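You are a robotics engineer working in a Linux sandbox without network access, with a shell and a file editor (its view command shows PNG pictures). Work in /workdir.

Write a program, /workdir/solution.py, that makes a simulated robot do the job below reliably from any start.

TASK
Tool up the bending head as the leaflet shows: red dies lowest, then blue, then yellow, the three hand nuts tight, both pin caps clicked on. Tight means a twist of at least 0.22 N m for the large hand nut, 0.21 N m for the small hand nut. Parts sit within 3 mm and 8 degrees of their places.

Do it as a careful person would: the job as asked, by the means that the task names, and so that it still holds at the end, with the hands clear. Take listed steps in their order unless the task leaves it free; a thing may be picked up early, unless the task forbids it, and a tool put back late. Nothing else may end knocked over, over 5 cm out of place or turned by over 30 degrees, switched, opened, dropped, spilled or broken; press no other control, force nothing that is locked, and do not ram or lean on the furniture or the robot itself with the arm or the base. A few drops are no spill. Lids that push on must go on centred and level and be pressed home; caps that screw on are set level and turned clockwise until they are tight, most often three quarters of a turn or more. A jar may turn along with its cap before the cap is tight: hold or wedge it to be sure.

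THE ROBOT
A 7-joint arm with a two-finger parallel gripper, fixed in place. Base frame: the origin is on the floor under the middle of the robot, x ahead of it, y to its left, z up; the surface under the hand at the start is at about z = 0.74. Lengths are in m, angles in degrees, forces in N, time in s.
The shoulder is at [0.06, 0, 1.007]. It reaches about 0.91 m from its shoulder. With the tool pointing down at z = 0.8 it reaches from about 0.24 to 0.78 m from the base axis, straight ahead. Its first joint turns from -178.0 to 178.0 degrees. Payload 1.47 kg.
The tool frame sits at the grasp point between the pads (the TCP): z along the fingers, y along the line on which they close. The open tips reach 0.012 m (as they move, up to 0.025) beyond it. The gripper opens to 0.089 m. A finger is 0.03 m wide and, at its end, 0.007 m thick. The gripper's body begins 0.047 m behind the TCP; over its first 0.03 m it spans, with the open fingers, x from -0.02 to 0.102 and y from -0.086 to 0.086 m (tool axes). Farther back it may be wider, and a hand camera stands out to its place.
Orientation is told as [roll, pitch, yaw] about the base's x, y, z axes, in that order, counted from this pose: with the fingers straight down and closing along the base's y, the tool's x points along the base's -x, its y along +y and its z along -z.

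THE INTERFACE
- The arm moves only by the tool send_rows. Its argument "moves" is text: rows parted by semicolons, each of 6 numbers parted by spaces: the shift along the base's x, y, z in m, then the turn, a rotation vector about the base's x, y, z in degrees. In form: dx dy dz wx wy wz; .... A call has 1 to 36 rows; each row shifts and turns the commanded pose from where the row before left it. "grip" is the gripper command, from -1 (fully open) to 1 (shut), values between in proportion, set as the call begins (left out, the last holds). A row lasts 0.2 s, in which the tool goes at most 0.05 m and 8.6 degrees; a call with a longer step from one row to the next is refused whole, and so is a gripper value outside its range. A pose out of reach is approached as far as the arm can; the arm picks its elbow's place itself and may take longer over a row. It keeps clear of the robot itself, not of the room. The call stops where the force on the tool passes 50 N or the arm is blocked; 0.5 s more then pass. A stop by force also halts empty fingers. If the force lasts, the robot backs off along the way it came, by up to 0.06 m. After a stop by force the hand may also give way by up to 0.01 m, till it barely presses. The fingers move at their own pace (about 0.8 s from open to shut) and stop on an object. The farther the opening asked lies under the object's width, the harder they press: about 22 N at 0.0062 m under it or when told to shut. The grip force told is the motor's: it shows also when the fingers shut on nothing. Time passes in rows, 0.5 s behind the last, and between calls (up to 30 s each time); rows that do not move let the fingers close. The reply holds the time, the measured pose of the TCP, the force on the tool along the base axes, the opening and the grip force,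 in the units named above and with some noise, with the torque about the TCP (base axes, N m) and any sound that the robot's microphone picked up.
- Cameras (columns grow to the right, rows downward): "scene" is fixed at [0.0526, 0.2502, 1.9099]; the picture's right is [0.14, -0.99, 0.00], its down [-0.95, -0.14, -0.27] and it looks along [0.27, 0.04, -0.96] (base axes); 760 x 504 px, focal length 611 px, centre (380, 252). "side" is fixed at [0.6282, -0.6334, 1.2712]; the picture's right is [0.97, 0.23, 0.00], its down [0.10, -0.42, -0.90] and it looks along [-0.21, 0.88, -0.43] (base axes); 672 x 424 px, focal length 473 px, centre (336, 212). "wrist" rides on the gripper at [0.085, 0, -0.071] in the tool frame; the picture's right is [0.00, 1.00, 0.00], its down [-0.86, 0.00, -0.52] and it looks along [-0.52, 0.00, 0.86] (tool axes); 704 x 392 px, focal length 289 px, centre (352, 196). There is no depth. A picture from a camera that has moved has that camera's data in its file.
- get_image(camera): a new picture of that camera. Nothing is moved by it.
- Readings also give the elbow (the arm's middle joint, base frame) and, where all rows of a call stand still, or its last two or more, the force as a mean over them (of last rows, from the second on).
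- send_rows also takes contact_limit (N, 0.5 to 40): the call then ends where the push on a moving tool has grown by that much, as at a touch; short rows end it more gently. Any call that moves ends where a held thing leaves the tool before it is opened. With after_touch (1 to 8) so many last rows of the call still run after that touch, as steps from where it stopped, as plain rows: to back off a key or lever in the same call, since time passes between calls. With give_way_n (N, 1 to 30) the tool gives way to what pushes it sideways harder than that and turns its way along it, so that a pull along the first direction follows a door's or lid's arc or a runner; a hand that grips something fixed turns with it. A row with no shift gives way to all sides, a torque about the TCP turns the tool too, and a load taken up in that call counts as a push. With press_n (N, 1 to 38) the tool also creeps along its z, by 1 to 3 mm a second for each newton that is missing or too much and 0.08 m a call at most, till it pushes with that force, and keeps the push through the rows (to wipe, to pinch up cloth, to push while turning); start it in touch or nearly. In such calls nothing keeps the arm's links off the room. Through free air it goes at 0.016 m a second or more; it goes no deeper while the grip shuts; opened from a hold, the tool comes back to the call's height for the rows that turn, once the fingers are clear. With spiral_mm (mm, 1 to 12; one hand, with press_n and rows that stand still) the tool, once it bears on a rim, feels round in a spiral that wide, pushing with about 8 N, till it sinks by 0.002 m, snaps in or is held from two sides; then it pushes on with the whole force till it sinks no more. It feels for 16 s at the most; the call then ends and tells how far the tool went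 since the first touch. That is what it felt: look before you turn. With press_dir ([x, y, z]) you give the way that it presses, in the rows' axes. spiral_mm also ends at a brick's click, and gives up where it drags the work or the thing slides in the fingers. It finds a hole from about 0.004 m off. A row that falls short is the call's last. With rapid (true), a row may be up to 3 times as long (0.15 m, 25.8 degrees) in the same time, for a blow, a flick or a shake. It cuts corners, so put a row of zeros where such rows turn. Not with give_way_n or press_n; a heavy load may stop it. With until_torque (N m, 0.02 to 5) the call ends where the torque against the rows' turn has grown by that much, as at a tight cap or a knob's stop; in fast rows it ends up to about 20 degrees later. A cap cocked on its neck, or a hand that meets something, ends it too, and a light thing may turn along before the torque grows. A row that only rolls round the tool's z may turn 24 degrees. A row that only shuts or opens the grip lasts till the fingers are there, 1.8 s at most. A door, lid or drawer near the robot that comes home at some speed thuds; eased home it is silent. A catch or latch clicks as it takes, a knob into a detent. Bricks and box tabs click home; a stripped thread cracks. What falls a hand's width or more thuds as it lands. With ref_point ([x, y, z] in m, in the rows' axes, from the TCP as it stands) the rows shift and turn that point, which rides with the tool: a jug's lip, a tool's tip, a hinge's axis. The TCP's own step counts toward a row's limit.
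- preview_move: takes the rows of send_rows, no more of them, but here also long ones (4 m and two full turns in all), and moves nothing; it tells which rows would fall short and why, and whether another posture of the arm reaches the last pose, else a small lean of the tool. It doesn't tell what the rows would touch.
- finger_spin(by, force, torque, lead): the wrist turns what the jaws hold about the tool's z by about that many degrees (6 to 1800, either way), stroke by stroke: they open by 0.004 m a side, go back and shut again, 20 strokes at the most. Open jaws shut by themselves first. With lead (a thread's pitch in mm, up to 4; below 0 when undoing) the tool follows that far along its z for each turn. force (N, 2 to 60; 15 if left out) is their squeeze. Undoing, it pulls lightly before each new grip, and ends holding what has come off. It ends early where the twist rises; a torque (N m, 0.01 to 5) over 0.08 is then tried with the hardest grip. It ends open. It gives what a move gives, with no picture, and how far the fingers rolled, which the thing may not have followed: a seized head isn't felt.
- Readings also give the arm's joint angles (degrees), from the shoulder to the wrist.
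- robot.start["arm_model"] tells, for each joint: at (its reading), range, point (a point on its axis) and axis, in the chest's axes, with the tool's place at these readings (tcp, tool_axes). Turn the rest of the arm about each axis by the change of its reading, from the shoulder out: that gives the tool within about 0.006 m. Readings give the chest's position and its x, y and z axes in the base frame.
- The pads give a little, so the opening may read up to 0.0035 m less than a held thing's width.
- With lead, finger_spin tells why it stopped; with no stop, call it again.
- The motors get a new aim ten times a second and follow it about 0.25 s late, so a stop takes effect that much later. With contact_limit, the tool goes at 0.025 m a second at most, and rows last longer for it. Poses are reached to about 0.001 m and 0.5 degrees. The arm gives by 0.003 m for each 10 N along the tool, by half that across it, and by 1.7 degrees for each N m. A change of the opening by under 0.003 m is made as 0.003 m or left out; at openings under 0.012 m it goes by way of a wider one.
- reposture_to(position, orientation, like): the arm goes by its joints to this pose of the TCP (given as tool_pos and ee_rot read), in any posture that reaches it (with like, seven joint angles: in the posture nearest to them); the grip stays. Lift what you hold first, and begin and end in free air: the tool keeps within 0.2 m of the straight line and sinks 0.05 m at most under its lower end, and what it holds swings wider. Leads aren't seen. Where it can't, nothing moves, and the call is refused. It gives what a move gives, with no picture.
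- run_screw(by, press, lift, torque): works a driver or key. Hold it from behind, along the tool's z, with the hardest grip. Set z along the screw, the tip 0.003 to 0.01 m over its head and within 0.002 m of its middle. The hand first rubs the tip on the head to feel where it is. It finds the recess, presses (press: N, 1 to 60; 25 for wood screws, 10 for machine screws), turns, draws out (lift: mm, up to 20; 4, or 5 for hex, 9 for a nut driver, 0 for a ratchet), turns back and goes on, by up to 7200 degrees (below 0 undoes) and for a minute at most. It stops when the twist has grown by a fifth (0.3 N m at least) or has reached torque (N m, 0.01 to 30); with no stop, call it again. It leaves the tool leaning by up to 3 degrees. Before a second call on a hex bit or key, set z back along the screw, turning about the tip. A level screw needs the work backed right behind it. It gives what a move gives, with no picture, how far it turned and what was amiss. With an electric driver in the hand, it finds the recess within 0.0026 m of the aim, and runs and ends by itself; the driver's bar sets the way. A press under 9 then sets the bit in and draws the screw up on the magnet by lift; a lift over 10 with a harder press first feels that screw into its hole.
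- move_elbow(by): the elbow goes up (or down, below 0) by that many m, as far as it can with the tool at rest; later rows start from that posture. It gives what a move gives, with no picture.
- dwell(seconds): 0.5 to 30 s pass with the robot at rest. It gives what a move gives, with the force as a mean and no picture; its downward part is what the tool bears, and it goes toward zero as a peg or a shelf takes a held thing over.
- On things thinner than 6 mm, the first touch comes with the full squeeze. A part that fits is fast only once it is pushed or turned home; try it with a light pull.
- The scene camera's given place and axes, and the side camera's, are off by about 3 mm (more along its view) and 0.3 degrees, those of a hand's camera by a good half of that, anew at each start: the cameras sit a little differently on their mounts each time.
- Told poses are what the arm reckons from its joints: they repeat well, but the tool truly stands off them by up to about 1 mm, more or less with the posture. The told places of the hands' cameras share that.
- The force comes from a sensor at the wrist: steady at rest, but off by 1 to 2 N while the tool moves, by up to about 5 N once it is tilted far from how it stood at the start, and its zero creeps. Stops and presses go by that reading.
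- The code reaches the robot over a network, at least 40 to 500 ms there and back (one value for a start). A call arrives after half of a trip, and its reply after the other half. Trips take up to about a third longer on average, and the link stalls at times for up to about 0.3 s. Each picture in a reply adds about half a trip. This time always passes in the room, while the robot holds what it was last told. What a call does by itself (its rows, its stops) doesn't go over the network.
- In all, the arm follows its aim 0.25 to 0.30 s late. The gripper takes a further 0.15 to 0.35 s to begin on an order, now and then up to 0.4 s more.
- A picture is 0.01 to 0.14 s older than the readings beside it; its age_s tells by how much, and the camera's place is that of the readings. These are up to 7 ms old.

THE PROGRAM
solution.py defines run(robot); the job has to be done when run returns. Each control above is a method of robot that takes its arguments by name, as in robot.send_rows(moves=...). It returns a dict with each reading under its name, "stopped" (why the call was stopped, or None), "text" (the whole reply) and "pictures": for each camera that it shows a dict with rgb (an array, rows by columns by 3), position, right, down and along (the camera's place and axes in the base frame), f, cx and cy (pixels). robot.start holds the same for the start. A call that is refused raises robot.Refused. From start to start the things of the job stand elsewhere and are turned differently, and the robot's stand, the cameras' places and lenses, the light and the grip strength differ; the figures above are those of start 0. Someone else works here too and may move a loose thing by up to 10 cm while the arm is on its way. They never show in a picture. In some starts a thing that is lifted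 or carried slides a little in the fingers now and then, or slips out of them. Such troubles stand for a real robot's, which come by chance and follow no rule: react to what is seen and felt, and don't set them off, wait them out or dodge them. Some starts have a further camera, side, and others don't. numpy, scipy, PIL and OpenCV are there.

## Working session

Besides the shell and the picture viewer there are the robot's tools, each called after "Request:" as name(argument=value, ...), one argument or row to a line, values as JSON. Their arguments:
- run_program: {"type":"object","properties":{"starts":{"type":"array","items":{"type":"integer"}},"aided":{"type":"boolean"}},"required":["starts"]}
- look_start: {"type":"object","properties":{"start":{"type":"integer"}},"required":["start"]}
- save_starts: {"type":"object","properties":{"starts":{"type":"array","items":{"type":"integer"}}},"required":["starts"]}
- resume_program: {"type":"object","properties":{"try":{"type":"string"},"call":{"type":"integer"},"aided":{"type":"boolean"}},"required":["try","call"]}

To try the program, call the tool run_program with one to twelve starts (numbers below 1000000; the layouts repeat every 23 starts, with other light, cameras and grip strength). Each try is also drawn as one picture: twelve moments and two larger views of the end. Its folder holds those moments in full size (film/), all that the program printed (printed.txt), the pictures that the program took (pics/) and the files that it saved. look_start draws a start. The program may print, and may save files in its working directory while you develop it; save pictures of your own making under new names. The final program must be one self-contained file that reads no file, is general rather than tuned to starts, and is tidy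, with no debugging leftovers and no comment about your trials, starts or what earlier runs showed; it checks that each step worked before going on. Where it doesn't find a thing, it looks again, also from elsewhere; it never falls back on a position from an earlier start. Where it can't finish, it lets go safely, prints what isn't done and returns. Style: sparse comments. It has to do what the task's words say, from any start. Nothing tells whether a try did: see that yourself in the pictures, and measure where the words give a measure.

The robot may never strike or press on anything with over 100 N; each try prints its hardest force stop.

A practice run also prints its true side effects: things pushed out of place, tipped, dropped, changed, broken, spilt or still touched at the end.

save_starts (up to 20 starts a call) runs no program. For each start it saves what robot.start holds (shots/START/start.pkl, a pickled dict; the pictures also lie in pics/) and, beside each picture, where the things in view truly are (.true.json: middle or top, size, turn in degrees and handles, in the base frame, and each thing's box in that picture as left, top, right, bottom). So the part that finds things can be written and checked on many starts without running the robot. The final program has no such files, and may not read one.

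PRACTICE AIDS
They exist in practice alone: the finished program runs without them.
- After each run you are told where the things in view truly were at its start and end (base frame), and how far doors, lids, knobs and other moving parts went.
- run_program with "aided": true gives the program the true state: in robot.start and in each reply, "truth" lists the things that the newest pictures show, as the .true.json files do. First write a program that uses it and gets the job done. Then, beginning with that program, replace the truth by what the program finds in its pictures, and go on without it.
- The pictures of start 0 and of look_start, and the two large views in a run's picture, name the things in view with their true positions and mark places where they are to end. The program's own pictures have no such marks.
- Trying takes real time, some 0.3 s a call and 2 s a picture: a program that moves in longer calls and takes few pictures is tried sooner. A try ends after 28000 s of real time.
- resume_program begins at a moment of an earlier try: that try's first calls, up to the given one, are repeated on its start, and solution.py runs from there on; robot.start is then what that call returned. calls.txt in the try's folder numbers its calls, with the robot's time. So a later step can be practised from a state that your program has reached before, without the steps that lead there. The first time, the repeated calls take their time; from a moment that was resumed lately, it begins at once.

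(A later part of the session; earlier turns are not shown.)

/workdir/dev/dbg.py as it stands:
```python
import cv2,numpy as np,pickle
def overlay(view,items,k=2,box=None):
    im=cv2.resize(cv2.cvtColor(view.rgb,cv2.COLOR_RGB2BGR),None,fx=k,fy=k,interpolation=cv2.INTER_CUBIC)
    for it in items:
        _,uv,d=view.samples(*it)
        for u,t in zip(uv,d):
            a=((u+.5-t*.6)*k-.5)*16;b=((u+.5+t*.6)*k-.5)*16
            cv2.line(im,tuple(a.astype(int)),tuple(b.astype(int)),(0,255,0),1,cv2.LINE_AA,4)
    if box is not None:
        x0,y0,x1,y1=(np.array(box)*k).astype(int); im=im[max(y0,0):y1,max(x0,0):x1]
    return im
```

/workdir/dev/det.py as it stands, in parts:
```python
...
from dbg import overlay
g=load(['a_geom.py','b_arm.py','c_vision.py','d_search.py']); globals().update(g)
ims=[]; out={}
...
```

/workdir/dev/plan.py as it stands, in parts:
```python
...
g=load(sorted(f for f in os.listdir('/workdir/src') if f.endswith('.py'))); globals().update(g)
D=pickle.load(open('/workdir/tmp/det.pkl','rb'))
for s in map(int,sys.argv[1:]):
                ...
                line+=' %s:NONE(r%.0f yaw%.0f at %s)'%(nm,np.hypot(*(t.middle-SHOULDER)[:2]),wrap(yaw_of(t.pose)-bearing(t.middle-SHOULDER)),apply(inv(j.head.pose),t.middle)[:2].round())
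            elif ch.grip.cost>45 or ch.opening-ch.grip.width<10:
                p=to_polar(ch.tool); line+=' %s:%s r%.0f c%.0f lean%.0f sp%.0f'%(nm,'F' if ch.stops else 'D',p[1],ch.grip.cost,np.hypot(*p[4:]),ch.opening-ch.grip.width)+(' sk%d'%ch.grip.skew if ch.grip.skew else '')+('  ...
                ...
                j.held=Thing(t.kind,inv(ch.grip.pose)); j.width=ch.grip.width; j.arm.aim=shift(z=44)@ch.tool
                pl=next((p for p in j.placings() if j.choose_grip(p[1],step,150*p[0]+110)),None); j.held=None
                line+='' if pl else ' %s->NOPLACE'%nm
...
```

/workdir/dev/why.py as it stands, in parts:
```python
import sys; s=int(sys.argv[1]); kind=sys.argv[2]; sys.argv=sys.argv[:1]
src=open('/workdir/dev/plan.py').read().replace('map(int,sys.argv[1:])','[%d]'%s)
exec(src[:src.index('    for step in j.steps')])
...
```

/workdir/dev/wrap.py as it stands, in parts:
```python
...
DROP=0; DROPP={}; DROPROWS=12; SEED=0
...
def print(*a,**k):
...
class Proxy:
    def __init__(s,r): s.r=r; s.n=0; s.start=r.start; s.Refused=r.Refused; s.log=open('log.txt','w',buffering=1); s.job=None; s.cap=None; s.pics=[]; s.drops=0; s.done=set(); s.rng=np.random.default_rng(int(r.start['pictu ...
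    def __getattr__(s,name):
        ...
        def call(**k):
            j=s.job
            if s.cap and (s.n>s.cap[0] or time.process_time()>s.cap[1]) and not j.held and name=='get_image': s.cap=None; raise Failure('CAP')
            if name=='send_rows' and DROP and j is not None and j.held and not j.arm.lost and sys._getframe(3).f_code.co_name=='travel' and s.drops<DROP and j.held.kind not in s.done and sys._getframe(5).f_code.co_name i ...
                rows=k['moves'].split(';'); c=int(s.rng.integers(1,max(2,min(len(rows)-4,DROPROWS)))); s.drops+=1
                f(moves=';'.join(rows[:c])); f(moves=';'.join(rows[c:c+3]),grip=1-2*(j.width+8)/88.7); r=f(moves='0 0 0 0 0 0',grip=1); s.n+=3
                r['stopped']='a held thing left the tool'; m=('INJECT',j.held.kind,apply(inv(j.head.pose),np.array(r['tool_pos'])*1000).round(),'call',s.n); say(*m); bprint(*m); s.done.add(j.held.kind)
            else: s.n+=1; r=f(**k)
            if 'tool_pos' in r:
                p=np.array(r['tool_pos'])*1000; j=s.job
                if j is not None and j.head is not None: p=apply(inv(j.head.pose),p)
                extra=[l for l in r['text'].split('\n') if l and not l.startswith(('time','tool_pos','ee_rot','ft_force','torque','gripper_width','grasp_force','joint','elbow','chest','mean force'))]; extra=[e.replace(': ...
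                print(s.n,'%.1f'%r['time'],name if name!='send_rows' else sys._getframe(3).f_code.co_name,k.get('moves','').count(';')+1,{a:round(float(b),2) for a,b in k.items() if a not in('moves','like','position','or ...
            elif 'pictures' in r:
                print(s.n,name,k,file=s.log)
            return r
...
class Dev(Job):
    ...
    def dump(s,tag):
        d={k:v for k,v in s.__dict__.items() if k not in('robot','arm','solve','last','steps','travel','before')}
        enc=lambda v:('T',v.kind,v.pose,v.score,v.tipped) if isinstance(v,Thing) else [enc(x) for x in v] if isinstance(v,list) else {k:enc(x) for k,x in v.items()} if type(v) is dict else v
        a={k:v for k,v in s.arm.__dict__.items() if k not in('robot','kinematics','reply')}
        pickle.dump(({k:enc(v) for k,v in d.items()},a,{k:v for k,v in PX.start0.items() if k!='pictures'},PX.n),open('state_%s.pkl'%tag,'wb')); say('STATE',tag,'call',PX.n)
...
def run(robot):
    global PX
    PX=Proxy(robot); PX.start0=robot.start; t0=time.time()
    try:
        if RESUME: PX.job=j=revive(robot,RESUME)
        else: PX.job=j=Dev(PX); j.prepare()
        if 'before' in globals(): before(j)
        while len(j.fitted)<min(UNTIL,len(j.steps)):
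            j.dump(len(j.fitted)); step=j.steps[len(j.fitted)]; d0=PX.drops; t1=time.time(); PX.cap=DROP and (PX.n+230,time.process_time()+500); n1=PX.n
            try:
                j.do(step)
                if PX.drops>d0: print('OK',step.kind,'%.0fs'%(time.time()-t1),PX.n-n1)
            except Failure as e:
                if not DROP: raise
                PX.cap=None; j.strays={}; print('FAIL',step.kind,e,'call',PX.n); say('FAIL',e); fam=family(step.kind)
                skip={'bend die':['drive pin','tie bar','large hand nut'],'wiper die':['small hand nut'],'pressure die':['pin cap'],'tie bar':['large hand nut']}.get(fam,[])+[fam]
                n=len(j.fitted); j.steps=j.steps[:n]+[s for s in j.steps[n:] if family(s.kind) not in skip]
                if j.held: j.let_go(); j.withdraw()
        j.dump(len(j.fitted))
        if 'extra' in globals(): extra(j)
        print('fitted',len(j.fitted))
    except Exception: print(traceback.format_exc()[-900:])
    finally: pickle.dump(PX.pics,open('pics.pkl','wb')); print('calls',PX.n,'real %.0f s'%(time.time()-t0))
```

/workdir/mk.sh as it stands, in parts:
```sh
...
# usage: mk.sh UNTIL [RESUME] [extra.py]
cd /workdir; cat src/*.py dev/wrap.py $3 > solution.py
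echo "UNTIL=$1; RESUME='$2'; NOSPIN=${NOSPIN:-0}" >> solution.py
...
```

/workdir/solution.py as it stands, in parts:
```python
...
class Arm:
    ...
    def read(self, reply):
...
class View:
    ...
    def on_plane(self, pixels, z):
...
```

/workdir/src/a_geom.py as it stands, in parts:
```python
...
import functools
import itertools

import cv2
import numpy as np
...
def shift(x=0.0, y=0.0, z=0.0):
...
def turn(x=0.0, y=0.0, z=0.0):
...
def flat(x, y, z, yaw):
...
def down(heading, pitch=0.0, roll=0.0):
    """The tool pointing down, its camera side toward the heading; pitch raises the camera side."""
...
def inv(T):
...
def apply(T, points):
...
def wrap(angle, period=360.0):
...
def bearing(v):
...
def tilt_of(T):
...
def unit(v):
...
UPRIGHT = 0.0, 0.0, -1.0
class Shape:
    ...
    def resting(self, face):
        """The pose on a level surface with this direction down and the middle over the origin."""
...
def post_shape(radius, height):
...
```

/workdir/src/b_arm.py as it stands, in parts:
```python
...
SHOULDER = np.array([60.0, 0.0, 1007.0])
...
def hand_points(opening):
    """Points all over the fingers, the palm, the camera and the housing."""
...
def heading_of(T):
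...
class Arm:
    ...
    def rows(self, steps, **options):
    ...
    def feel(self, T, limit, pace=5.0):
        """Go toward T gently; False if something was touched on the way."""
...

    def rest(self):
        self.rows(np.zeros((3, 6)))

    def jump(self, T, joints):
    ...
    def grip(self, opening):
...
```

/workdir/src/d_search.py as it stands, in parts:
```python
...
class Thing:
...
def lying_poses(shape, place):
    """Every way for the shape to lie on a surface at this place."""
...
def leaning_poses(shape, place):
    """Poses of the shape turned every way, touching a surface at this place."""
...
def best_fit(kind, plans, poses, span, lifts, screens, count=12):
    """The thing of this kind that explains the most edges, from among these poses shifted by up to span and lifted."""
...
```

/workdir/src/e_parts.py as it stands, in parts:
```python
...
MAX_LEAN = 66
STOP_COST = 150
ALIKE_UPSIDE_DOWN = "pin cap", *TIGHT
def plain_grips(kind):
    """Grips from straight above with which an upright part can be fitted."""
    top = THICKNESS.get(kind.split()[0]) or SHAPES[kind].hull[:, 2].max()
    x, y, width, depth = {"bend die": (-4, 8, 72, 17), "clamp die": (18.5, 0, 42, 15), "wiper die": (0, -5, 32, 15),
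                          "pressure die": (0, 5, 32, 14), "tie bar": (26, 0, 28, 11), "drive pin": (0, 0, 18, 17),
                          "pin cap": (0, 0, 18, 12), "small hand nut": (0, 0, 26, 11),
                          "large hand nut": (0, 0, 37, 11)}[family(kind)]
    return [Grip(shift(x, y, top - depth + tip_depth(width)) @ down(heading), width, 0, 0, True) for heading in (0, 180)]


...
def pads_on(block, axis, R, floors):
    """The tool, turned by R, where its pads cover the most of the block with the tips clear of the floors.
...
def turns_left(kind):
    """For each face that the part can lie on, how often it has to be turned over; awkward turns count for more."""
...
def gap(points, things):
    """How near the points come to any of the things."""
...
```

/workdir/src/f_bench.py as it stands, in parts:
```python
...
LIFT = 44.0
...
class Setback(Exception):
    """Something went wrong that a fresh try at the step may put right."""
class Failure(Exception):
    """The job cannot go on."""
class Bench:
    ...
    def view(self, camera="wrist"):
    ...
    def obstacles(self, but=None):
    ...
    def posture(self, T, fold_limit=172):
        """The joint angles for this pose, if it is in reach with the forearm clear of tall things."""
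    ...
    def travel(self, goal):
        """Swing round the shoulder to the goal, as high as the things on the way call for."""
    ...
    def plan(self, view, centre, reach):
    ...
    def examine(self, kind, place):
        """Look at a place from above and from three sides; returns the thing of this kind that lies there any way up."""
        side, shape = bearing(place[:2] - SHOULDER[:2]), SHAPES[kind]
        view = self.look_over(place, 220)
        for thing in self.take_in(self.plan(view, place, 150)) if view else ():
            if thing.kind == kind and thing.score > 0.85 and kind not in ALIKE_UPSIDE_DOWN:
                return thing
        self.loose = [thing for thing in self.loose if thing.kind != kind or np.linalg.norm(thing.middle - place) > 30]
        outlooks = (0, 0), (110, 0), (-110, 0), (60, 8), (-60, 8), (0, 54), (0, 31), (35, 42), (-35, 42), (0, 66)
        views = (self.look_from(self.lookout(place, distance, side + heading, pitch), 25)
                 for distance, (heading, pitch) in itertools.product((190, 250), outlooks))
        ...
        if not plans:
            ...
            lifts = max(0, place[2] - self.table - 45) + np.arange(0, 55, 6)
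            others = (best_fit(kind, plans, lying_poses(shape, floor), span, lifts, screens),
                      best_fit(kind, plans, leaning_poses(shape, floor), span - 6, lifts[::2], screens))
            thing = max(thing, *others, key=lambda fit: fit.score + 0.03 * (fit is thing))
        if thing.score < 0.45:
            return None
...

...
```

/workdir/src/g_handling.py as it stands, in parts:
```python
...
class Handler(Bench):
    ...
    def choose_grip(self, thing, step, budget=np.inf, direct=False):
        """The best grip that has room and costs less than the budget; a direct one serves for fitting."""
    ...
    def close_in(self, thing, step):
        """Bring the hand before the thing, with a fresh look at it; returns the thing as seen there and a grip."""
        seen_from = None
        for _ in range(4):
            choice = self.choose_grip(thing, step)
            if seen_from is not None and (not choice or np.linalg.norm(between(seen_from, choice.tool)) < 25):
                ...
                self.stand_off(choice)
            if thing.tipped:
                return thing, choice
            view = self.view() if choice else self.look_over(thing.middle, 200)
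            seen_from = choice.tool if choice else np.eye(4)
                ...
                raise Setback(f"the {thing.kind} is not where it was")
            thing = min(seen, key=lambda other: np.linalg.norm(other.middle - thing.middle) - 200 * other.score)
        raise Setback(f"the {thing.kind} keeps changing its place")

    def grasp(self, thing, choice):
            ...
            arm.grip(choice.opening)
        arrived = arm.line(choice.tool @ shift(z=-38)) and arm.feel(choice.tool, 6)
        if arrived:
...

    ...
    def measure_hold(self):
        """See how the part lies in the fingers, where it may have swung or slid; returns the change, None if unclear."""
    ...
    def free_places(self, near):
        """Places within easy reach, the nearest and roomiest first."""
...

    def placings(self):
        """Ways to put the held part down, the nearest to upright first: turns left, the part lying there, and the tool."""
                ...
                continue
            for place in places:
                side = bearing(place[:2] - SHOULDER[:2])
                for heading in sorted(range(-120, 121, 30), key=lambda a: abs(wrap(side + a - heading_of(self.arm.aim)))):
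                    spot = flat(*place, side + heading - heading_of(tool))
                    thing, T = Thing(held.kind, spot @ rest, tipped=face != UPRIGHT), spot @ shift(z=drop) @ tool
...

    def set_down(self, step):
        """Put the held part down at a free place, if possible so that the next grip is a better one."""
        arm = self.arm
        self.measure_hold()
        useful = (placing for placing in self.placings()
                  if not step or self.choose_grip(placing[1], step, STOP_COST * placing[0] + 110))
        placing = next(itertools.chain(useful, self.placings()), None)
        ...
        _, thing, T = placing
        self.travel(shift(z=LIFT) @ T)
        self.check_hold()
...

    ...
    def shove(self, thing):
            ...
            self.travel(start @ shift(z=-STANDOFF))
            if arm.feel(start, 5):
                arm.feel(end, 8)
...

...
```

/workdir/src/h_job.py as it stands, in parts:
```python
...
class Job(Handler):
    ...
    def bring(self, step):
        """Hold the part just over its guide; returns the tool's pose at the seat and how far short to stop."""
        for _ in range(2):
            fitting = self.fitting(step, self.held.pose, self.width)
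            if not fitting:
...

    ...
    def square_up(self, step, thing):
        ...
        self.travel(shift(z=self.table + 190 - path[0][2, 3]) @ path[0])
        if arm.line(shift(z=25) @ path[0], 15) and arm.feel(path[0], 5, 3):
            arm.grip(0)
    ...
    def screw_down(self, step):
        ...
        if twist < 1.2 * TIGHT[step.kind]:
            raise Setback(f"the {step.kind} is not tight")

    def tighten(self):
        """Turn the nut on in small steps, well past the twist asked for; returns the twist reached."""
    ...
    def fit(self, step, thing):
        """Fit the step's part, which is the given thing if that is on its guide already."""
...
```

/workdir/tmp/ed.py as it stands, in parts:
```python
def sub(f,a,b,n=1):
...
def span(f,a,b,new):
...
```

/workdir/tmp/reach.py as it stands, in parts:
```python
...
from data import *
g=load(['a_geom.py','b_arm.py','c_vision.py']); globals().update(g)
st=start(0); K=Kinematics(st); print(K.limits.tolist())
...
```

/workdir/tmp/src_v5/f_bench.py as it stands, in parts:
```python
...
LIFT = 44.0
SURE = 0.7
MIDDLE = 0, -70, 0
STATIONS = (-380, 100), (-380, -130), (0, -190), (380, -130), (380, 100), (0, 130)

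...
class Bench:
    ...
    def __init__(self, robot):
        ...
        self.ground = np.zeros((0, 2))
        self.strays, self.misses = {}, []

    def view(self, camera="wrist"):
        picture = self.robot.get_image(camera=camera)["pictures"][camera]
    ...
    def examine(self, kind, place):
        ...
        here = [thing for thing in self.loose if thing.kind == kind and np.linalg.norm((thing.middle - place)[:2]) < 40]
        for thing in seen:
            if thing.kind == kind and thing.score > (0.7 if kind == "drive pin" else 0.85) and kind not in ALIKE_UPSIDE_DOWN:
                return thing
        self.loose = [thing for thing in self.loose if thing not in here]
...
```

```bash
cd /workdir && python3 - <<'E'
import sys; sys.path.insert(0,'/workdir/tmp')
from ed import *
sub('e_parts.py','"tie bar": (26, 0, 28, 11)','"tie bar": (29, 0, 28, 11)')
sub('b_arm.py','''    def rest(self):
        self.rows(np.zeros((3, 6)))
''','''    def arrive(self, T, limit, pace=5.0):
        """Like feel, but a touch right at the end is no harm."""
        return self.feel(T, limit, pace) or np.linalg.norm((self.pose - T)[:3, 3]) < 2.5
''')
sub('h_job.py','and arm.feel(path[0], 5, 3):','and arm.arrive(path[0], 5, 3):')
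sub('g_handling.py','and arm.feel(choice.tool, 6)','and arm.arrive(choice.tool, 6)')
sub('g_handling.py','if arm.feel(start, 5):','if arm.arrive(start, 5):')
sub('g_handling.py','''        seen_from = None
        for _ in range(4):
''','''        seen_from, steady = None, False
        for look in range(4):
''')
sub('g_handling.py','''            if thing.tipped:
                return thing, choice
''','''            if thing.tipped or steady:
                return thing, choice
''')
sub('g_handling.py','''            thing = min(seen, key=lambda other: np.linalg.norm(other.middle - thing.middle) - 200 * other.score)
''','''            place = thing.middle
            thing = min(seen, key=lambda other: np.linalg.norm(other.middle - place) - 200 * other.score)
            steady = look > 0 and np.linalg.norm(thing.middle - place) < 3
''')
sub('h_job.py','''        for _ in range(2):
            fitting = self.fitting(step''','''        for _ in range(4):
            fitting = self.fitting(step''')
# bounded placing search
span('g_handling.py','''    def placings(self):''','''    def set_down(''','''    def placings(self, face, places):
        """Ways to put the held part down on this face: the part lying there, and the tool."""
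        held, things, rest = self.held, self.obstacles(), self.held.shape.resting(face)
        tool = rest @ inv(held.pose)
        drop = max(0, 1.5 - apply(tool, hand_points(round(self.width)))[:, 2].min())
        if 180 - tilt_of(tool) > MAX_LEAN + 6 or abs(tool[2, 1]) > 0.55 or drop > 12:
            return
        for place in places:
            side = bearing(place[:2] - SHOULDER[:2])
            for heading in sorted(range(-120, 121, 30), key=lambda a: abs(wrap(side + a - heading_of(self.arm.aim)))):
                spot = flat(*place, side + heading - heading_of(tool))
                thing, T = Thing(held.kind, spot @ rest, tipped=face != UPRIGHT), spot @ shift(z=drop) @ tool
                if (gap(thing.hull, things) > 16
                        and all(self.posture(P, 158) is not None for P in (T, shift(z=LIFT) @ T, T @ shift(z=-45)))
                        and all(gap(apply(T @ shift(z=-back), hand_points(round(self.width + 12))), things) > 10
                                for back in (0, 40))):
                    yield thing, T

    def choose_placing(self, step):
        """Where to put the held part down: as near to upright as can be, and so that the next grip is a better one."""
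        kind, turns, places = self.held.kind, turns_left(self.held.kind), self.free_places(self.arm.aim[:3, 3])
        faces = sorted(turns, key=turns.get)[kind == "drive pin":]
        for face in faces if step else ():
            for thing, T in itertools.islice(self.placings(face, places), 60):
                if self.choose_grip(thing, step, STOP_COST * turns[face] + 110):
                    return thing, T
        aslant = tuple(-(down(0, 50) @ self.held.pose)[2, :3])
        for face in [*faces, aslant]:
            for placing in self.placings(face, places):
                return placing
        raise Setback(f"there is no room to put down the {kind}")

''')
span('g_handling.py','''        """Put the held part down at a free place, if''','''        self.travel(shift(z=LIFT) @ T)''','''        arm = self.arm
        self.measure_hold()
        thing, T = self.choose_placing(step)
''')
sub('f_bench.py','''            others = (best_fit(kind, plans, lying_poses(shape, floor), span, lifts, screens),
                      best_fit(kind, plans, leaning_poses(shape, floor), span - 6, lifts[::2], screens))
            thing = max(thing, *others, key=lambda fit: fit.score + 0.03 * (fit is thing))
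''','''            others = (best_fit(kind, plans, lying_poses(shape, floor), span, lifts, screens, 10),
                      best_fit(kind, plans, leaning_poses(shape, floor), span - 6, lifts[::2], screens, 10))
            thing = max(thing, *others, key=lambda fit: fit.score + 0.03 * (fit is thing))
''')
sub('a_geom.py','import itertools\n','import itertools\nimport time\n')
sub('f_bench.py','SURE = 0.7\n','SURE = 0.7\nPATIENCE_S = 1500\n')
sub('f_bench.py','''        self.strays, self.misses = {}, []
''','''        self.strays, self.misses = {}, []
        self.deadline = time.process_time() + PATIENCE_S
''')
sub('f_bench.py','''            for place in places:
                best = max(''','''            for place in places:
                if time.process_time() > self.deadline:
                    raise Failure(f"the search for the {stray.kind} takes too long")
                best = max(''')
sub('dev/wrap.py',"            if s.cap and","            if time.time()-s.t0>WALL and not(j and j.held): raise RuntimeError('WALL')\n            if s.cap and")
sub('dev/wrap.py',"s.r=r; s.n=0;","s.r=r; s.t0=time.time(); s.n=0;")
sub('dev/wrap.py',"DROP=0;","WALL=1500; DROP=0;")
sub('dev/wrap.py',"'travel','before')","'travel','before','deadline')")
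sub('dev/wrap.py',"print('calls',PX.n,'real %.0f s'%(time.time()-t0))","print('calls',PX.n,'real %.0f s cpu %.0f'%(time.time()-t0,time.process_time()))")
sub('dev/plan.py',"pl=next((p for p in j.placings() if j.choose_grip(p[1],step,150*p[0]+110)),None)","pl=j.choose_grip(j.choose_placing(step)[0],step,110)")
sub('dev/plan.py',"elif ch.grip.cost>45 or","elif ch.stops or ch.grip.cost>45 or")
E
grep -n "\.rest()" src/*.py; python3 tmp/fitchk.py 025_start24 025_start26 | sed 's/.*shn/shn/'; (timeout 280 python3 dev/plan.py 1 4 7 & timeout 280 python3 dev/plan.py 0 6 8; wait) | cut -c1-400; ./mk.sh 19 ''
```

```text
shn:0/15.0|0/15.0 tb:0/2.4|0/2.4 lhn:0/13.9|0/13.9 lhn:0/16.0|0/16.0
shn:0/15.0|0/15.0 tb:0/2.4|0/2.4 lhn:0/13.9|0/13.9 lhn:0/16.0|0/16.0
1  ybd:F r733 c24 lean10 sp12 ycd:F r811 c54 lean40 sp12 bwd:F r379 c40 lean10 sp12 18.6s
0  rbd:D r647 c0 lean0 sp7 rbd short 30 bbd short 4 ybd short 0 dp short 0 rcd short 16 bcd short 0 ycd short 0 rwd short 22 bwd:F r526 c48 lean9 sp7 roll-9 ywd short 0 rpd short 14 bpd short 0 ypd short 0 pc short 0 pc short 0 shn short 0 tb short 0 lhn short 0 lhn:F r358 c16 lean10 sp12 20.6s
6  rbd:F r757 c35 lean30 sp12 3.4s
4  ycd:F r418 c16 lean0 sp12 rwd:F r734 c44 lean9 sp12 roll-9 bpd:F r754 c39 lean10 sp12 ypd:F r740 c32 lean10 sp12 tb:F r831 c106 lean60 sp54 sk15 lhn:D r424 c0 lean0 sp7 5.4s
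7  ypd:F r819 c69 lean40 sp12 2.5s
8  rbd:F r638 c58 lean13 sp7 roll-9 ybd:F r747 c57 lean9 sp12 roll9 rwd:F r582 c39 lean10 sp7 bpd:F r774 c55 lean40 sp12 7.1s
```

Request:
run_program(
  starts=[24,33,34,35],
)

```text
start 24: the program ran to its end; ended at 1421 s after 495 calls; force stops 0; side effects: none; picture: runs/026_start24/film.png
truly, at the start (base frame, m): large bend die middle [0.299, 0.633, 0.755], turned -130.0 degrees; medium bend die middle [0.209, 0.393, 0.753], turned -15.0 degrees; small bend die middle [0.437, 0.624, 0.751], turned -69.0 degrees; large clamp die middle [0.03, 0.686, 0.755], turned 167.0 degrees; medium clamp die middle [0.123, 0.699, 0.753], turned -144.0 degrees; small clamp die middle [0.205, 0.803, 0.751], turned 47.0 degrees; large wiper die middle [0.523, 0.219, 0.755], turned 176.0 degrees; medium wiper die middle [0.318, 0.301, 0.753], turned -140.0 degrees; small wiper die middle [0.522, 0.05, 0.751], turned -61.0 degrees; large pressure die middle [0.571, 0.14, 0.755], turned -139.0 degrees; medium pressure die middle [0.601, 0.372, 0.753], turned 69.0 degrees; small pressure die middle [0.656, 0.029, 0.751], turned 132.0 degrees; drive pin middle [0.211, 0.677, 0.799], turned 54.0 degrees; tie bar middle [0.726, 0.172, 0.748], turned 175.0 degrees; small hand nut middle [0.387, 0.21, 0.754], turned -156.0 degrees; large hand nut middle [0.225, 0.519, 0.754], turned -33.0 degrees
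truly, at the end (base frame, m): large bend die middle [0.43, 0.43, 0.795], turned -45.0 degrees; medium bend die middle [0.43, 0.43, 0.823], turned -45.0 degrees; small bend die middle [0.43, 0.43, 0.847], turned -45.0 degrees; large clamp die middle [0.399, 0.482, 0.795], turned -45.0 degrees; medium clamp die middle [0.399, 0.483, 0.823], turned -45.0 degrees; small clamp die middle [0.399, 0.482, 0.847], turned -45.0 degrees; large wiper die middle [0.451, 0.381, 0.795], turned -46.0 degrees; medium wiper die middle [0.451, 0.381, 0.823], turned -45.0 degrees; small wiper die middle [0.451, 0.381, 0.847], turned -45.0 degrees; large pressure die middle [0.403, 0.346, 0.795], turned -46.0 degrees; medium pressure die middle [0.403, 0.347, 0.823], turned -45.0 degrees; small pressure die middle [0.403, 0.347, 0.847], turned -45.0 degrees; drive pin middle [0.446, 0.45, 0.826], turned 39.0 degrees; tie bar middle [0.471, 0.417, 0.866], turned 171.0 degrees; small hand nut middle [0.465, 0.374, 0.871], turned 159.0 degrees; large hand nut middle [0.424, 0.424, 0.887], turned -72.0 degrees
Setback: the red clamp die was not gripped.
fitted 19
calls 495 real 935 s cpu 90

start 33: the program ran to its end; ended at 1842 s after 604 calls; force stops 0; side effects: none; picture: runs/026_start33/film.png
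truly, at the start (base frame, m): large bend die middle [0.499, 0.533, 0.755], turned -136.0 degrees; medium bend die middle [0.102, 0.57, 0.753], turned -124.0 degrees; small bend die middle [0.271, 0.716, 0.751], turned 176.0 degrees; large clamp die middle [0.37, 0.672, 0.755], turned 119.0 degrees; medium clamp die middle [0.293, 0.542, 0.753], turned 67.0 degrees; small clamp die middle [0.173, 0.436, 0.751], turned 64.0 degrees; large wiper die middle [0.676, 0.148, 0.755], turned 69.0 degrees; medium wiper die middle [0.62, 0.47, 0.753], turned -155.0 degrees; small wiper die middle [0.518, 0.069, 0.751], turned 154.0 degrees; large pressure die middle [0.686, -0.026, 0.755], turned 72.0 degrees; medium pressure die middle [0.646, 0.261, 0.753], turned 78.0 degrees; small pressure die middle [0.811, 0.127, 0.751], turned -128.0 degrees; drive pin middle [0.172, 0.664, 0.799], turned 66.0 degrees; tie bar middle [0.81, 0.273, 0.748], turned 48.0 degrees; small hand nut middle [0.413, 0.166, 0.754], turned 15.0 degrees; large hand nut middle [0.403, 0.48, 0.754], turned 45.0 degrees
truly, at the end (base frame, m): large bend die middle [0.5, 0.359, 0.795], turned -45.0 degrees; medium bend die middle [0.501, 0.359, 0.823], turned -45.0 degrees; small bend die middle [0.501, 0.359, 0.847], turned -45.0 degrees; large clamp die middle [0.469, 0.411, 0.795], turned -46.0 degrees; medium clamp die middle [0.469, 0.412, 0.823], turned -45.0 degrees; small clamp die middle [0.47, 0.412, 0.847], turned -45.0 degrees; large wiper die middle [0.522, 0.311, 0.795], turned -47.0 degrees; medium wiper die middle [0.522, 0.31, 0.823], turned -45.0 degrees; small wiper die middle [0.522, 0.31, 0.847], turned -45.0 degrees; large pressure die middle [0.474, 0.276, 0.795], turned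 -45.0 degrees; medium pressure die middle [0.474, 0.276, 0.823], turned -45.0 degrees; small pressure die middle [0.474, 0.276, 0.847], turned -45.0 degrees; drive pin middle [0.516, 0.379, 0.826], turned 51.0 degrees; tie bar middle [0.541, 0.346, 0.866], turned -9.0 degrees; small hand nut middle [0.535, 0.303, 0.871], turned -22.0 degrees; large hand nut middle [0.587, 0.339, 0.888], turned -8.0 degrees
Setback: the move was stopped: stopped in row 8: the held thing left the tool; the commanded pose is now the measured one.
Setback: the move was stopped: stopped in row 4: the held thing left the tool; the commanded pose is now the measured one.
fitted 19
calls 604 real 1192 s cpu 119

start 34: the program ran to its end; ended at 1471 s after 486 calls; force stops 0; side effects: none; picture: runs/026_start34/film.png
truly, at the start (base frame, m): large bend die middle [0.435, 0.391, 0.755], turned -83.0 degrees; medium bend die middle [0.317, 0.64, 0.753], turned 135.0 degrees; small bend die middle [0.626, 0.423, 0.751], turned -77.0 degrees; large clamp die middle [0.621, 0.621, 0.755], turned 50.0 degrees; medium clamp die middle [0.529, 0.381, 0.753], turned 45.0 degrees; small clamp die middle [0.534, 0.632, 0.751], turned 47.0 degrees; large wiper die middle [0.493, 0.013, 0.755], turned 55.0 degrees; medium wiper die middle [0.396, 0.0, 0.753], turned 1.0 degrees; small wiper die middle [0.663, -0.055, 0.751], turned 44.0 degrees; large pressure die middle [0.505, -0.197, 0.755], turned -127.0 degrees; medium pressure die middle [0.678, -0.161, 0.753], turned 28.0 degrees; small pressure die middle [0.379, -0.259, 0.751], turned 149.0 degrees; drive pin middle [0.525, 0.487, 0.799], turned 24.0 degrees; tie bar middle [0.359, -0.102, 0.748], turned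 138.0 degrees; small hand nut middle [0.258, -0.07, 0.754], turned -173.0 degrees; large hand nut middle [0.342, 0.295, 0.754], turned 21.0 degrees
truly, at the end (base frame, m): large bend die middle [0.508, 0.2, 0.795], turned -91.0 degrees; medium bend die middle [0.508, 0.2, 0.823], turned -90.0 degrees; small bend die middle [0.508, 0.2, 0.847], turned -90.0 degrees; large clamp die middle [0.523, 0.259, 0.795], turned -90.0 degrees; medium clamp die middle [0.523, 0.26, 0.823], turned -90.0 degrees; small clamp die middle [0.523, 0.26, 0.847], turned -90.0 degrees; large wiper die middle [0.488, 0.151, 0.795], turned -90.0 degrees; medium wiper die middle [0.488, 0.15, 0.823], turned -90.0 degrees; small wiper die middle [0.488, 0.151, 0.847], turned -90.0 degrees; large pressure die middle [0.43, 0.159, 0.795], turned -90.0 degrees; medium pressure die middle [0.43, 0.16, 0.823], turned -90.0 degrees; small pressure die middle [0.43, 0.16, 0.847], turned -90.0 degrees; drive pin middle [0.533, 0.203, 0.826], turned 24.0 degrees; tie bar middle [0.528, 0.163, 0.866], turned 126.0 degrees; small hand nut middle [0.493, 0.136, 0.871], turned 169.0 degrees; large hand nut middle [0.5, 0.2, 0.887], turned 1.0 degrees
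fitted 19
calls 486 real 958 s cpu 92

start 35: the program ran to its end; ended at 1672 s after 623 calls; force stops 0; side effects: none; picture: runs/026_start35/film.png
truly, at the start (base frame, m): large bend die middle [0.204, 0.625, 0.755], turned 172.0 degrees; medium bend die middle [0.276, 0.293, 0.753], turned 55.0 degrees; small bend die middle [0.31, 0.544, 0.751], turned -73.0 degrees; large clamp die middle [0.153, 0.349, 0.755], turned -116.0 degrees; medium clamp die middle [0.322, 0.679, 0.753], turned 35.0 degrees; small clamp die middle [0.095, 0.44, 0.751], turned 72.0 degrees; large wiper die middle [0.629, -0.041, 0.755], turned 139.0 degrees; medium wiper die middle [0.718, 0.326, 0.753], turned -20.0 degrees; small wiper die middle [0.423, 0.163, 0.751], turned -132.0 degrees; large pressure die middle [0.486, 0.034, 0.755], turned 53.0 degrees; medium pressure die middle [0.8, 0.191, 0.753], turned -80.0 degrees; small pressure die middle [0.573, 0.119, 0.751], turned 75.0 degrees; drive pin middle [0.065, 0.535, 0.799], turned 50.0 degrees; tie bar middle [0.502, 0.249, 0.748], turned 74.0 degrees; small hand nut middle [0.46, 0.465, 0.754], turned -128.0 degrees; large hand nut middle [0.305, 0.184, 0.754], turned -13.0 degrees
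truly, at the end (base frame, m): large bend die middle [0.395, 0.394, 0.795], turned -45.0 degrees; medium bend die middle [0.395, 0.394, 0.823], turned -45.0 degrees; small bend die middle [0.395, 0.395, 0.847], turned -45.0 degrees; large clamp die middle [0.364, 0.447, 0.795], turned -45.0 degrees; medium clamp die middle [0.364, 0.447, 0.823], turned -45.0 degrees; small clamp die middle [0.364, 0.446, 0.847], turned -45.0 degrees; large wiper die middle [0.416, 0.346, 0.795], turned -46.0 degrees; medium wiper die middle [0.416, 0.346, 0.823], turned -45.0 degrees; small wiper die middle [0.416, 0.345, 0.847], turned -45.0 degrees; large pressure die middle [0.368, 0.311, 0.795], turned -46.0 degrees; medium pressure die middle [0.368, 0.311, 0.823], turned -45.0 degrees; small pressure die middle [0.368, 0.311, 0.847], turned -45.0 degrees; drive pin middle [0.41, 0.415, 0.826], turned 5.0 degrees; tie bar middle [0.435, 0.382, 0.866], turned -9.0 degrees; small hand nut middle [0.429, 0.339, 0.871], turned 158.0 degrees; large hand nut middle [0.389, 0.389, 0.887], turned -13.0 degrees
Setback: the yellow bend die was not gripped.
Setback: the move was stopped: stopped in row 9: the held thing left the tool; the commanded pose is now the measured one.
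Setback: the blue clamp die slipped out of the hand.
Setback: the move was stopped: stopped in row 8: the held thing left the tool; the commanded pose is now the measured one.
Setback: the blue wiper die slipped out of the hand.
fitted 19
calls 623 real 1109 s cpu 119
```

```bash
cd /workdir && python3 - <<'E'
import sys; sys.path.insert(0,'/workdir/tmp')
from ed import *
sub('f_bench.py','PATIENCE_S = 1500','PATIENCE_S = 1200')
sub('h_job.py','''            raise Setback(f"the {step.kind} is not tight")
''','''            raise Setback(f"the {step.kind} is not tight")
        print(f"The {step.kind} is tight at {twist:.2f} N m.")
''')
E
cat > final.sh <<'E'
#!/bin/bash
cd /workdir; cat src/*.py > solution.py; python3 -c "import ast;ast.parse(open('solution.py').read())"; wc -l solution.py
E
chmod +x final.sh; ./final.sh; python3 - <<'E'
import ast,re,collections
s=open('/workdir/solution.py').read(); t=ast.parse(s); w=collections.Counter(re.findall(r'\w+',s))
names={n.name for n in ast.walk(t) if isinstance(n,(ast.FunctionDef,ast.ClassDef))}|{n.id for n in ast.walk(t) if isinstance(n,ast.Name) and isinstance(n.ctx,ast.Store)}|{n.attr for n in ast.walk(t) if isinstance(n,ast.Attribute) and isinstance(n.ctx,ast.Store)}
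print('once',[n for n in names if w[n]<2]); print('long',[(i+1,len(l)) for i,l in enumerate(s.split('\n')) if len(l)>124]); print([l.strip() for l in s.split('\n') if '#' in l and '-----' not in l])
E
grep -h "twist\|snap" runs/026_*/log.txt | sed 's/F \[.*q \[[^]]*\]//' | cut -c1-90 | awk '/twist/{printf "%.2f ",$3} /snap/{printf "snap "}'; echo; ls runs/026_start34; tail -3 runs/026_start34/calls.txt | cut -c1-200; for s in 24 33 35; do echo == $s; grep -h "SETBACK\|examine\|shove" runs/026_start$s/log.txt | grep "#" | sed 's/array(//g; s/np\.//g; s/  */ /g' | cut -c3-110; done
```

```text
2030 solution.py
once ['run']
long [(439, 125), (887, 125), (915, 125), (1052, 125), (1401, 125), (1497, 136)]
['if step.kind == "drive pin":  # beside the hole, which looks much like the tip']
snap snap 0.37 0.40 0.48 snap snap 0.35 0.37 0.61 snap snap 0.39 0.37 0.51 snap snap 0.41 0.41 0.52 
0022_calib.jpg
0024_look.jpg
0026_look.jpg
0029_look.jpg
0031_look.jpg
0033_look.jpg
0035_look.jpg
0041_look.jpg
0047_hold_red_bend_die.jpg
0053_seat_red_bend_die.jpg
0059_look.jpg
0066_hold_blue_bend_die.jpg
0074_seat_blue_bend_die.jpg
0080_look.jpg
0086_hold_yellow_bend_die.jpg
0092_seat_yellow_bend_die.jpg
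0098_look.jpg
0104_hold_drive_pin.jpg
0110_seat_drive_pin.jpg
0116_look.jpg
0121_hold_red_clamp_die.jpg
0130_chg.jpg
0132_exam_red_clamp_die.jpg
0132_look.jpg
0135_look.jpg
0141_hold_red_clamp_die.jpg
0147_seat_red_clamp_die.jpg
0153_look.jpg
0159_hold_blue_clamp_die.jpg
0167_seat_blue_clamp_die.jpg
0173_look.jpg
0178_hold_yellow_clamp_die.jpg
0186_chg.jpg
0188_exam_yellow_clamp_die.jpg
0188_look.jpg
0191_look.jpg
0198_hold_yellow_clamp_die.jpg
0204_seat_yellow_clamp_die.jpg
0211_look.jpg
0217_hold_red_wiper_die.jpg
0223_seat_red_wiper_die.jpg
0229_look.jpg
0235_hold_blue_wiper_die.jpg
0241_seat_blue_wiper_die.jpg
0247_look.jpg
0253_hold_yellow_wiper_die.jpg
0259_seat_yellow_wiper_die.jpg
0266_look.jpg
0272_hold_red_pressure_die.jpg
0278_seat_red_pressure_die.jpg
0284_look.jpg
0290_hold_blue_pressure_die.jpg
0296_seat_blue_pressure_die.jpg
0302_look.jpg
0308_hold_yellow_pressure_die.jpg
0314_seat_yellow_pressure_die.jpg
0320_look.jpg
0326_hold_pin_cap.jpg
0333_seat_pin_cap.jpg
0339_look.jpg
0345_hold_pin_cap.jpg
0354_seat_pin_cap.jpg
0360_look.jpg
0365_hold_small_hand_nut.jpg
0373_chg.jpg
0375_look.jpg
0381_exam_small_hand_nut.jpg
0384_look.jpg
0390_hold_small_hand_nut.jpg
0410_seat_small_hand_nut.jpg
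0416_look.jpg
0422_hold_tie_bar.jpg
0428_seat_tie_bar.jpg
0434_look.jpg
0440_hold_large_hand_nut.jpg
0458_seat_large_hand_nut.jpg
0464_look.jpg
0470_hold_large_hand_nut.jpg
0486_seat_large_hand_nut.jpg
calls.txt
film
film.png
log.txt
pics
pics.pkl
printed.txt
solution.py
state_0.pkl
state_1.pkl
state_10.pkl
state_11.pkl
state_12.pkl
state_13.pkl
state_14.pkl
state_15.pkl
state_16.pkl
state_17.pkl
state_18.pkl
state_19.pkl
state_2.pkl
state_3.pkl
state_4.pkl
state_5.pkl
state_6.pkl
state_7.pkl
state_8.pkl
state_9.pkl
484 1469.0 s send_rows
485 1470.8 s send_rows
486 1470.9 s get_image
== 24
 examine yellow bend die ([-216., 48., 11.]), 'down', [-0., -0., -1.]), '1.00', False) 3.6s
 SETBACK the red clamp die was not gripped
 examine red clamp die ([-498., -179., 15.]), 'down', [-0., -0., -1.]), '1.00', False) 3.2s
 examine yellow clamp die ([-408., -72., 11.]), 'down', [-0., -0., -1.]), '1.00', False) 3.3s
 examine blue wiper die ([ 48., -191., 13.]), 'down', [-0., -0., -1.]), '0.87', False) 2.5s
== 33
 examine yellow bend die ([-384., 24., 11.]), 'down', [-0., -0., -1.]), '0.99', False) 4.5s
 examine red clamp die ([-360., -72., 15.]), 'down', [-0., -0., -1.]), '0.99', False) 3.0s
 examine yellow pressure die ([336., -24., 11.]), 'down', [-0., -0., -1.]), '0.99', False) 3.5s
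 examine tie bar ([217., 48., 8.]), 'down', [-0., -0., -1.]), '1.00', False) 3.5s
 SETBACK the move was stopped: stopped in row 8: the held thing left the tool; the commanded pose is now the
 examine tie bar ([165., 52., 8.]), 'down', [-0., -0., -1.]), '1.00', False) 3.3s
 SETBACK the move was stopped: stopped in row 4: the held thing left the tool; the commanded pose is now the
 examine tie bar ([156., 40., 14.]), 'down', [-0., -1., -0.]), '0.85', True_) 16.0s
 examine tie bar ([218., -47., 62.]), 'down', [ 1., -0., -0.]), '0.82', True_) 13.0s
 examine tie bar ([218., -47., 8.]), 'down', [-0., -0., -1.]), '1.00', False) 2.6s
 examine large hand nut ([-215., 24., 13.]), 'down', [-0., -0., -1.]), '0.88', False_) 15.1s
== 35
 SETBACK the yellow bend die was not gripped
 examine yellow bend die ([-239., 2., 11.]), 'down', [-0., -0., -1.]), '0.98', False) 3.5s
 examine blue clamp die ([-240., 97., 13.]), 'down', [-0., -0., -1.]), '1.00', False) 3.0s
 SETBACK the move was stopped: stopped in row 9: the held thing left the tool; the commanded pose is now the
 examine blue clamp die ([-126., 132., 23.]), 'down', [ 1., -0., -0.]), '0.81', True_) 12.2s
 SETBACK the blue clamp die slipped out of the hand
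 examine blue clamp die ([-136., 136., 23.]), 'down', [ 1., -0., -0.]), '0.87', True_) 13.2s
 examine blue clamp die ([-192., 121., 23.]), 'down', [ 1., -0., -0.]), '0.86', True_) 12.4s
 examine blue clamp die ([-191., 120., 13.]), 'down', [-0., -0., -1.]), '1.00', False) 3.2s
 SETBACK the move was stopped: stopped in row 8: the held thing left the tool; the commanded pose is now the
 examine yellow clamp die ([-226., -139., 11.]), 'down', [-0., -0., -1.]), '1.00', False) 2.6s
 SETBACK the blue wiper die slipped out of the hand
 examine blue wiper die ([278., 189., 13.]), 'down', [-0., -0., -1.]), '0.83', False_) 13.7s
 examine blue wiper die ([264., 120., 13.]), 'down', [-0., -0., -1.]), '1.00', False) 4.0s
 examine blue pressure die ([408., 48., 13.]), 'down', [-0., -0., -1.]), '0.96', False) 4.1s
```

View /workdir/runs/026_start35/film.png

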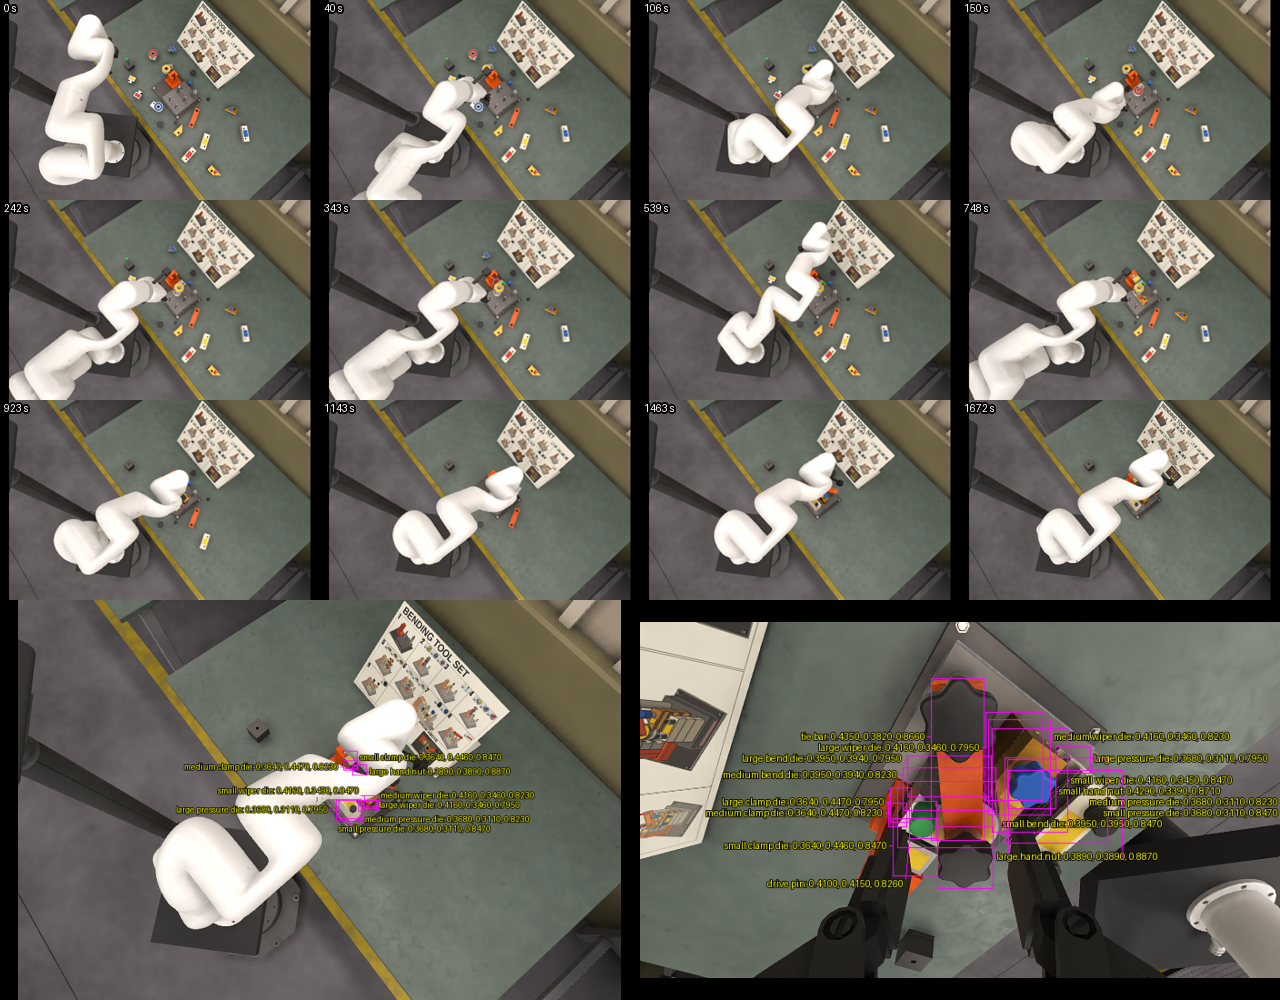

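```bash
cd /workdir && awk '/^[0-9]/ && $1>=590' runs/026_start33/log.txt | sed 's/  */ /g; s/, / /g; s/ q \[[^]]*\]//' | cut -c1-230; for n in 439 887 915 1052 1401 1497; do sed -n ${n}p solution.py; done
```

```text
590 1662.7 lower 9 {'contact_limit': 5.0} [ 74.3 54.3 182.4] F [-0.4 0.1 -0.4] M [-0.09 -0.04 0.0] w 37.1 28.0 ['stopped in row 5 touch']
591 1666.8 start_thread 16 {'until_torque': 0.2} [ 74.3 56.1 181.8] F [-0.1 0.7 -0.5] M [-0.06 -0.04 0.04] w 37.1 27.5 
592 1668.4 line 4 {'contact_limit': 4.0} [ 74.3 56.1 181.8] F [-0.8 0.1 -1.4] M [-0.05 -0.04 0.0] w 37.1 27.8 ['stopped in row 4 touch']
593 1669.9 let_go 1 {'grip': -0.04} [ 74.3 56.1 181.9] F [-0.3 0.2 -0.3] M [-0.04 -0.04 0.01] w 45.9 0.0 
594 1674.1 screw_down 16 [ 75.2 55.3 182.1] F [-0.1 0.3 -0.5] M [-0.05 -0.02 0.0] w 45.9 0.1 
595 1741.1 finger_spin 1 {'by': 1140.0 'force': 15.0 'torque': 0.3 'lead': 1.58} [ 74.7 55.7 177.9] F [-0.4 0.3 -0.5] M [-0.04 -0.06 0.01] w 55.1 0.0 ['fingers rolled: 1050.0' 'strokes: 7']
596 1806.9 finger_spin 1 {'by': 1140.0 'force': 15.0 'torque': 0.3 'lead': 1.58} [ 74.9 55.7 174.4] F [-0.6 0.0 -0.6] M [-0.02 -0.09 0.0] w 55.1 0.1 ['fingers rolled: 900.0' 'strokes: 6']
597 1832.2 finger_spin 1 {'by': 1140.0 'force': 15.0 'torque': 0.3 'lead': 1.58} [ 74.9 55.3 174.8] F [-0.6 0.2 -0.6] M [-0.05 -0.09 0.0] w 55.1 0.1 ['fingers rolled: 107.0' 'strokes: 3' 'stopped: the twist at the wrist rose to th
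598 1834.4 tighten 1 {'grip': 1.0} [ 74.9 55.2 174.9] F [-2.5 -0.8 1.0] M [-0.32 -0.22 -0.14] w 37.1 28.3 
599 1835.7 tighten 2 [ 74.9 55.1 174.9] F [-0.2 -0.2 -0.6] M [-0.11 -0.07 0.63] w 37.1 28.0 
600 1837.0 tighten 2 [ 74.9 55.1 174.8] F [-0.3 -0.1 -0.7] M [0.23 -0.22 0.61] w 37.1 27.6 
601 1838.5 let_go 1 {'grip': -0.04} [ 74.9 55.1 174.8] F [-0.4 0.4 -0.8] M [-0.07 -0.05 0.0] w 45.9 0.1 
602 1839.8 line 2 [ 74.9 55.1 193.7] F [-0.6 0.2 -1.0] M [-0.04 -0.08 0.0] w 45.9 0.0 
603 1841.8 travel 5 [ 34.6 25.5 215.5] F [-0.4 0.3 -0.8] M [-0.06 -0.06 0.0] w 45.9 0.0 
604 get_image {'camera': 'wrist'}
               "stand": post_shape(36, 36), "column": post_shape(90, 400), "head": head_shape(), "leaflet": leaflet_shape()})
        along = unit(self.view.on_plane(pixels + along, self.z) - self.view.on_plane(pixels, self.z))[::stride, :2] @ (1, 1j)
        table = cv2.morphologyEx((self.colours["table"] * self.open > 0.5).astype(np.uint8), cv2.MORPH_OPEN, np.ones((9, 9)))
            T, cover, width = pads_on(np.array(block, float), axis, np.c_[np.cross(y, z), y, z] @ turn(roll)[:3, :3], floors)
            if thing.kind == kind and thing.score > (0.7 if kind == "drive pin" else 0.85) and kind not in ALIKE_UPSIDE_DOWN:
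                options.append((STOP_COST * stops + grip.cost + unseen_tip, grip, pivot @ turn(z=grip.skew) @ inv(pivot) @ pose, stops))
```

```bash
cd /workdir && for f in runs/026_*/log.txt runs/021_start{1,4,9}/log.txt; do awk '$3=="tighten"{s=$0; sub(/.*M \[[^,]*, [^,]*, /,"",s); sub(/\].*/,"",s); printf "%s ",s} /# twist/{printf "| "}' $f; echo; done; grep -l crack runs/*/log.txt | head
```

```text
0.12 0.37 0.39 | 0.01 0.3 0.39 0.54 | -0.04 0.53 0.47 | 
0.04 0.36 0.44 | -0.06 0.27 0.29 0.55 0.38 | -0.14 0.63 0.61 | 
0.01 0.28 0.32 0.35 0.29 0.4 0.47 | 0.03 0.52 0.35 0.38 0.64 | 0.06 0.54 0.62 | 
-0.03 0.29 0.43 0.41 | -0.06 0.44 0.32 0.41 0.56 | 0.1 0.53 0.55 | 


0.05 0.37 0.59 | 0.01 0.33 0.58 0.45 | -0.13 0.52 0.64 | awk: fatal: cannot open file `runs/021_start1/log.txt' for reading: No such file or directory
```

```bash
cd /workdir && python3 - <<'E'
import sys; sys.path.insert(0,'/workdir/tmp')
from ed import *
sub('a_geom.py','''"column": post_shape(90, 400), "head"''','''"column": post_shape(90, 400),
               "head"''')
sub('d_search.py','''        along = unit(self.view.on_plane(pixels + along, self.z) - self.view.on_plane(pixels, self.z))[::stride, :2] @ (1, 1j)
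        points = apply(T, points[::stride])
''','''        along = unit(self.view.on_plane(pixels + along, self.z) - self.view.on_plane(pixels, self.z))
        points, along = apply(T, points[::stride]), along[::stride, :2] @ (1, 1j)
''')
sub('d_search.py','''        table = cv2.morphologyEx((self.colours["table"] * self.open > 0.5).astype(np.uint8), cv2.MORPH_OPEN, np.ones((9, 9)))
''','''        table = (self.colours["table"] * self.open > 0.5).astype(np.uint8)
        table = cv2.morphologyEx(table, cv2.MORPH_OPEN, np.ones((9, 9)))
''')
sub('e_parts.py','''            T, cover, width = pads_on(np.array(block, float), axis, np.c_[np.cross(y, z), y, z] @ turn(roll)[:3, :3], floors)
''','''            R = np.c_[np.cross(y, z), y, z] @ turn(roll)[:3, :3]
            T, cover, width = pads_on(np.array(block, float), axis, R, floors)
''')
sub('f_bench.py','''        for thing in seen:
            if thing.kind == kind and thing.score > (0.7 if kind == "drive pin" else 0.85) and kind not in ALIKE_UPSIDE_DOWN:
''','''        for thing in seen if kind not in ALIKE_UPSIDE_DOWN else ():
            if thing.kind == kind and thing.score > (SURE if kind == "drive pin" else 0.85):
''')
sub('g_handling.py','''                options.append((STOP_COST * stops + grip.cost + unseen_tip, grip, pivot @ turn(z=grip.skew) @ inv(pivot) @ pose, stops))
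''','''                gripped = pivot @ turn(z=grip.skew) @ inv(pivot) @ pose
                options.append((STOP_COST * stops + grip.cost + unseen_tip, grip, gripped, stops))
''')
E
./final.sh; cp -r src tmp/src_v6; cp solution.py tmp/final_v6.py; timeout 200 python3 dev/plan.py 6; timeout 100 python3 dev/exam.py d '024_start9 192 '; cat tmp/exam_d.txt
```

```text
2034 solution.py
6  rbd:F r757 c35 lean30 sp12 20.5s
1
24/9 192 bcd old 0.75 [-122, -61, 29] new 0.76 [-122, -61, 29] down [-0.0, -1.0, -0.0] vis 1.00 2s
```

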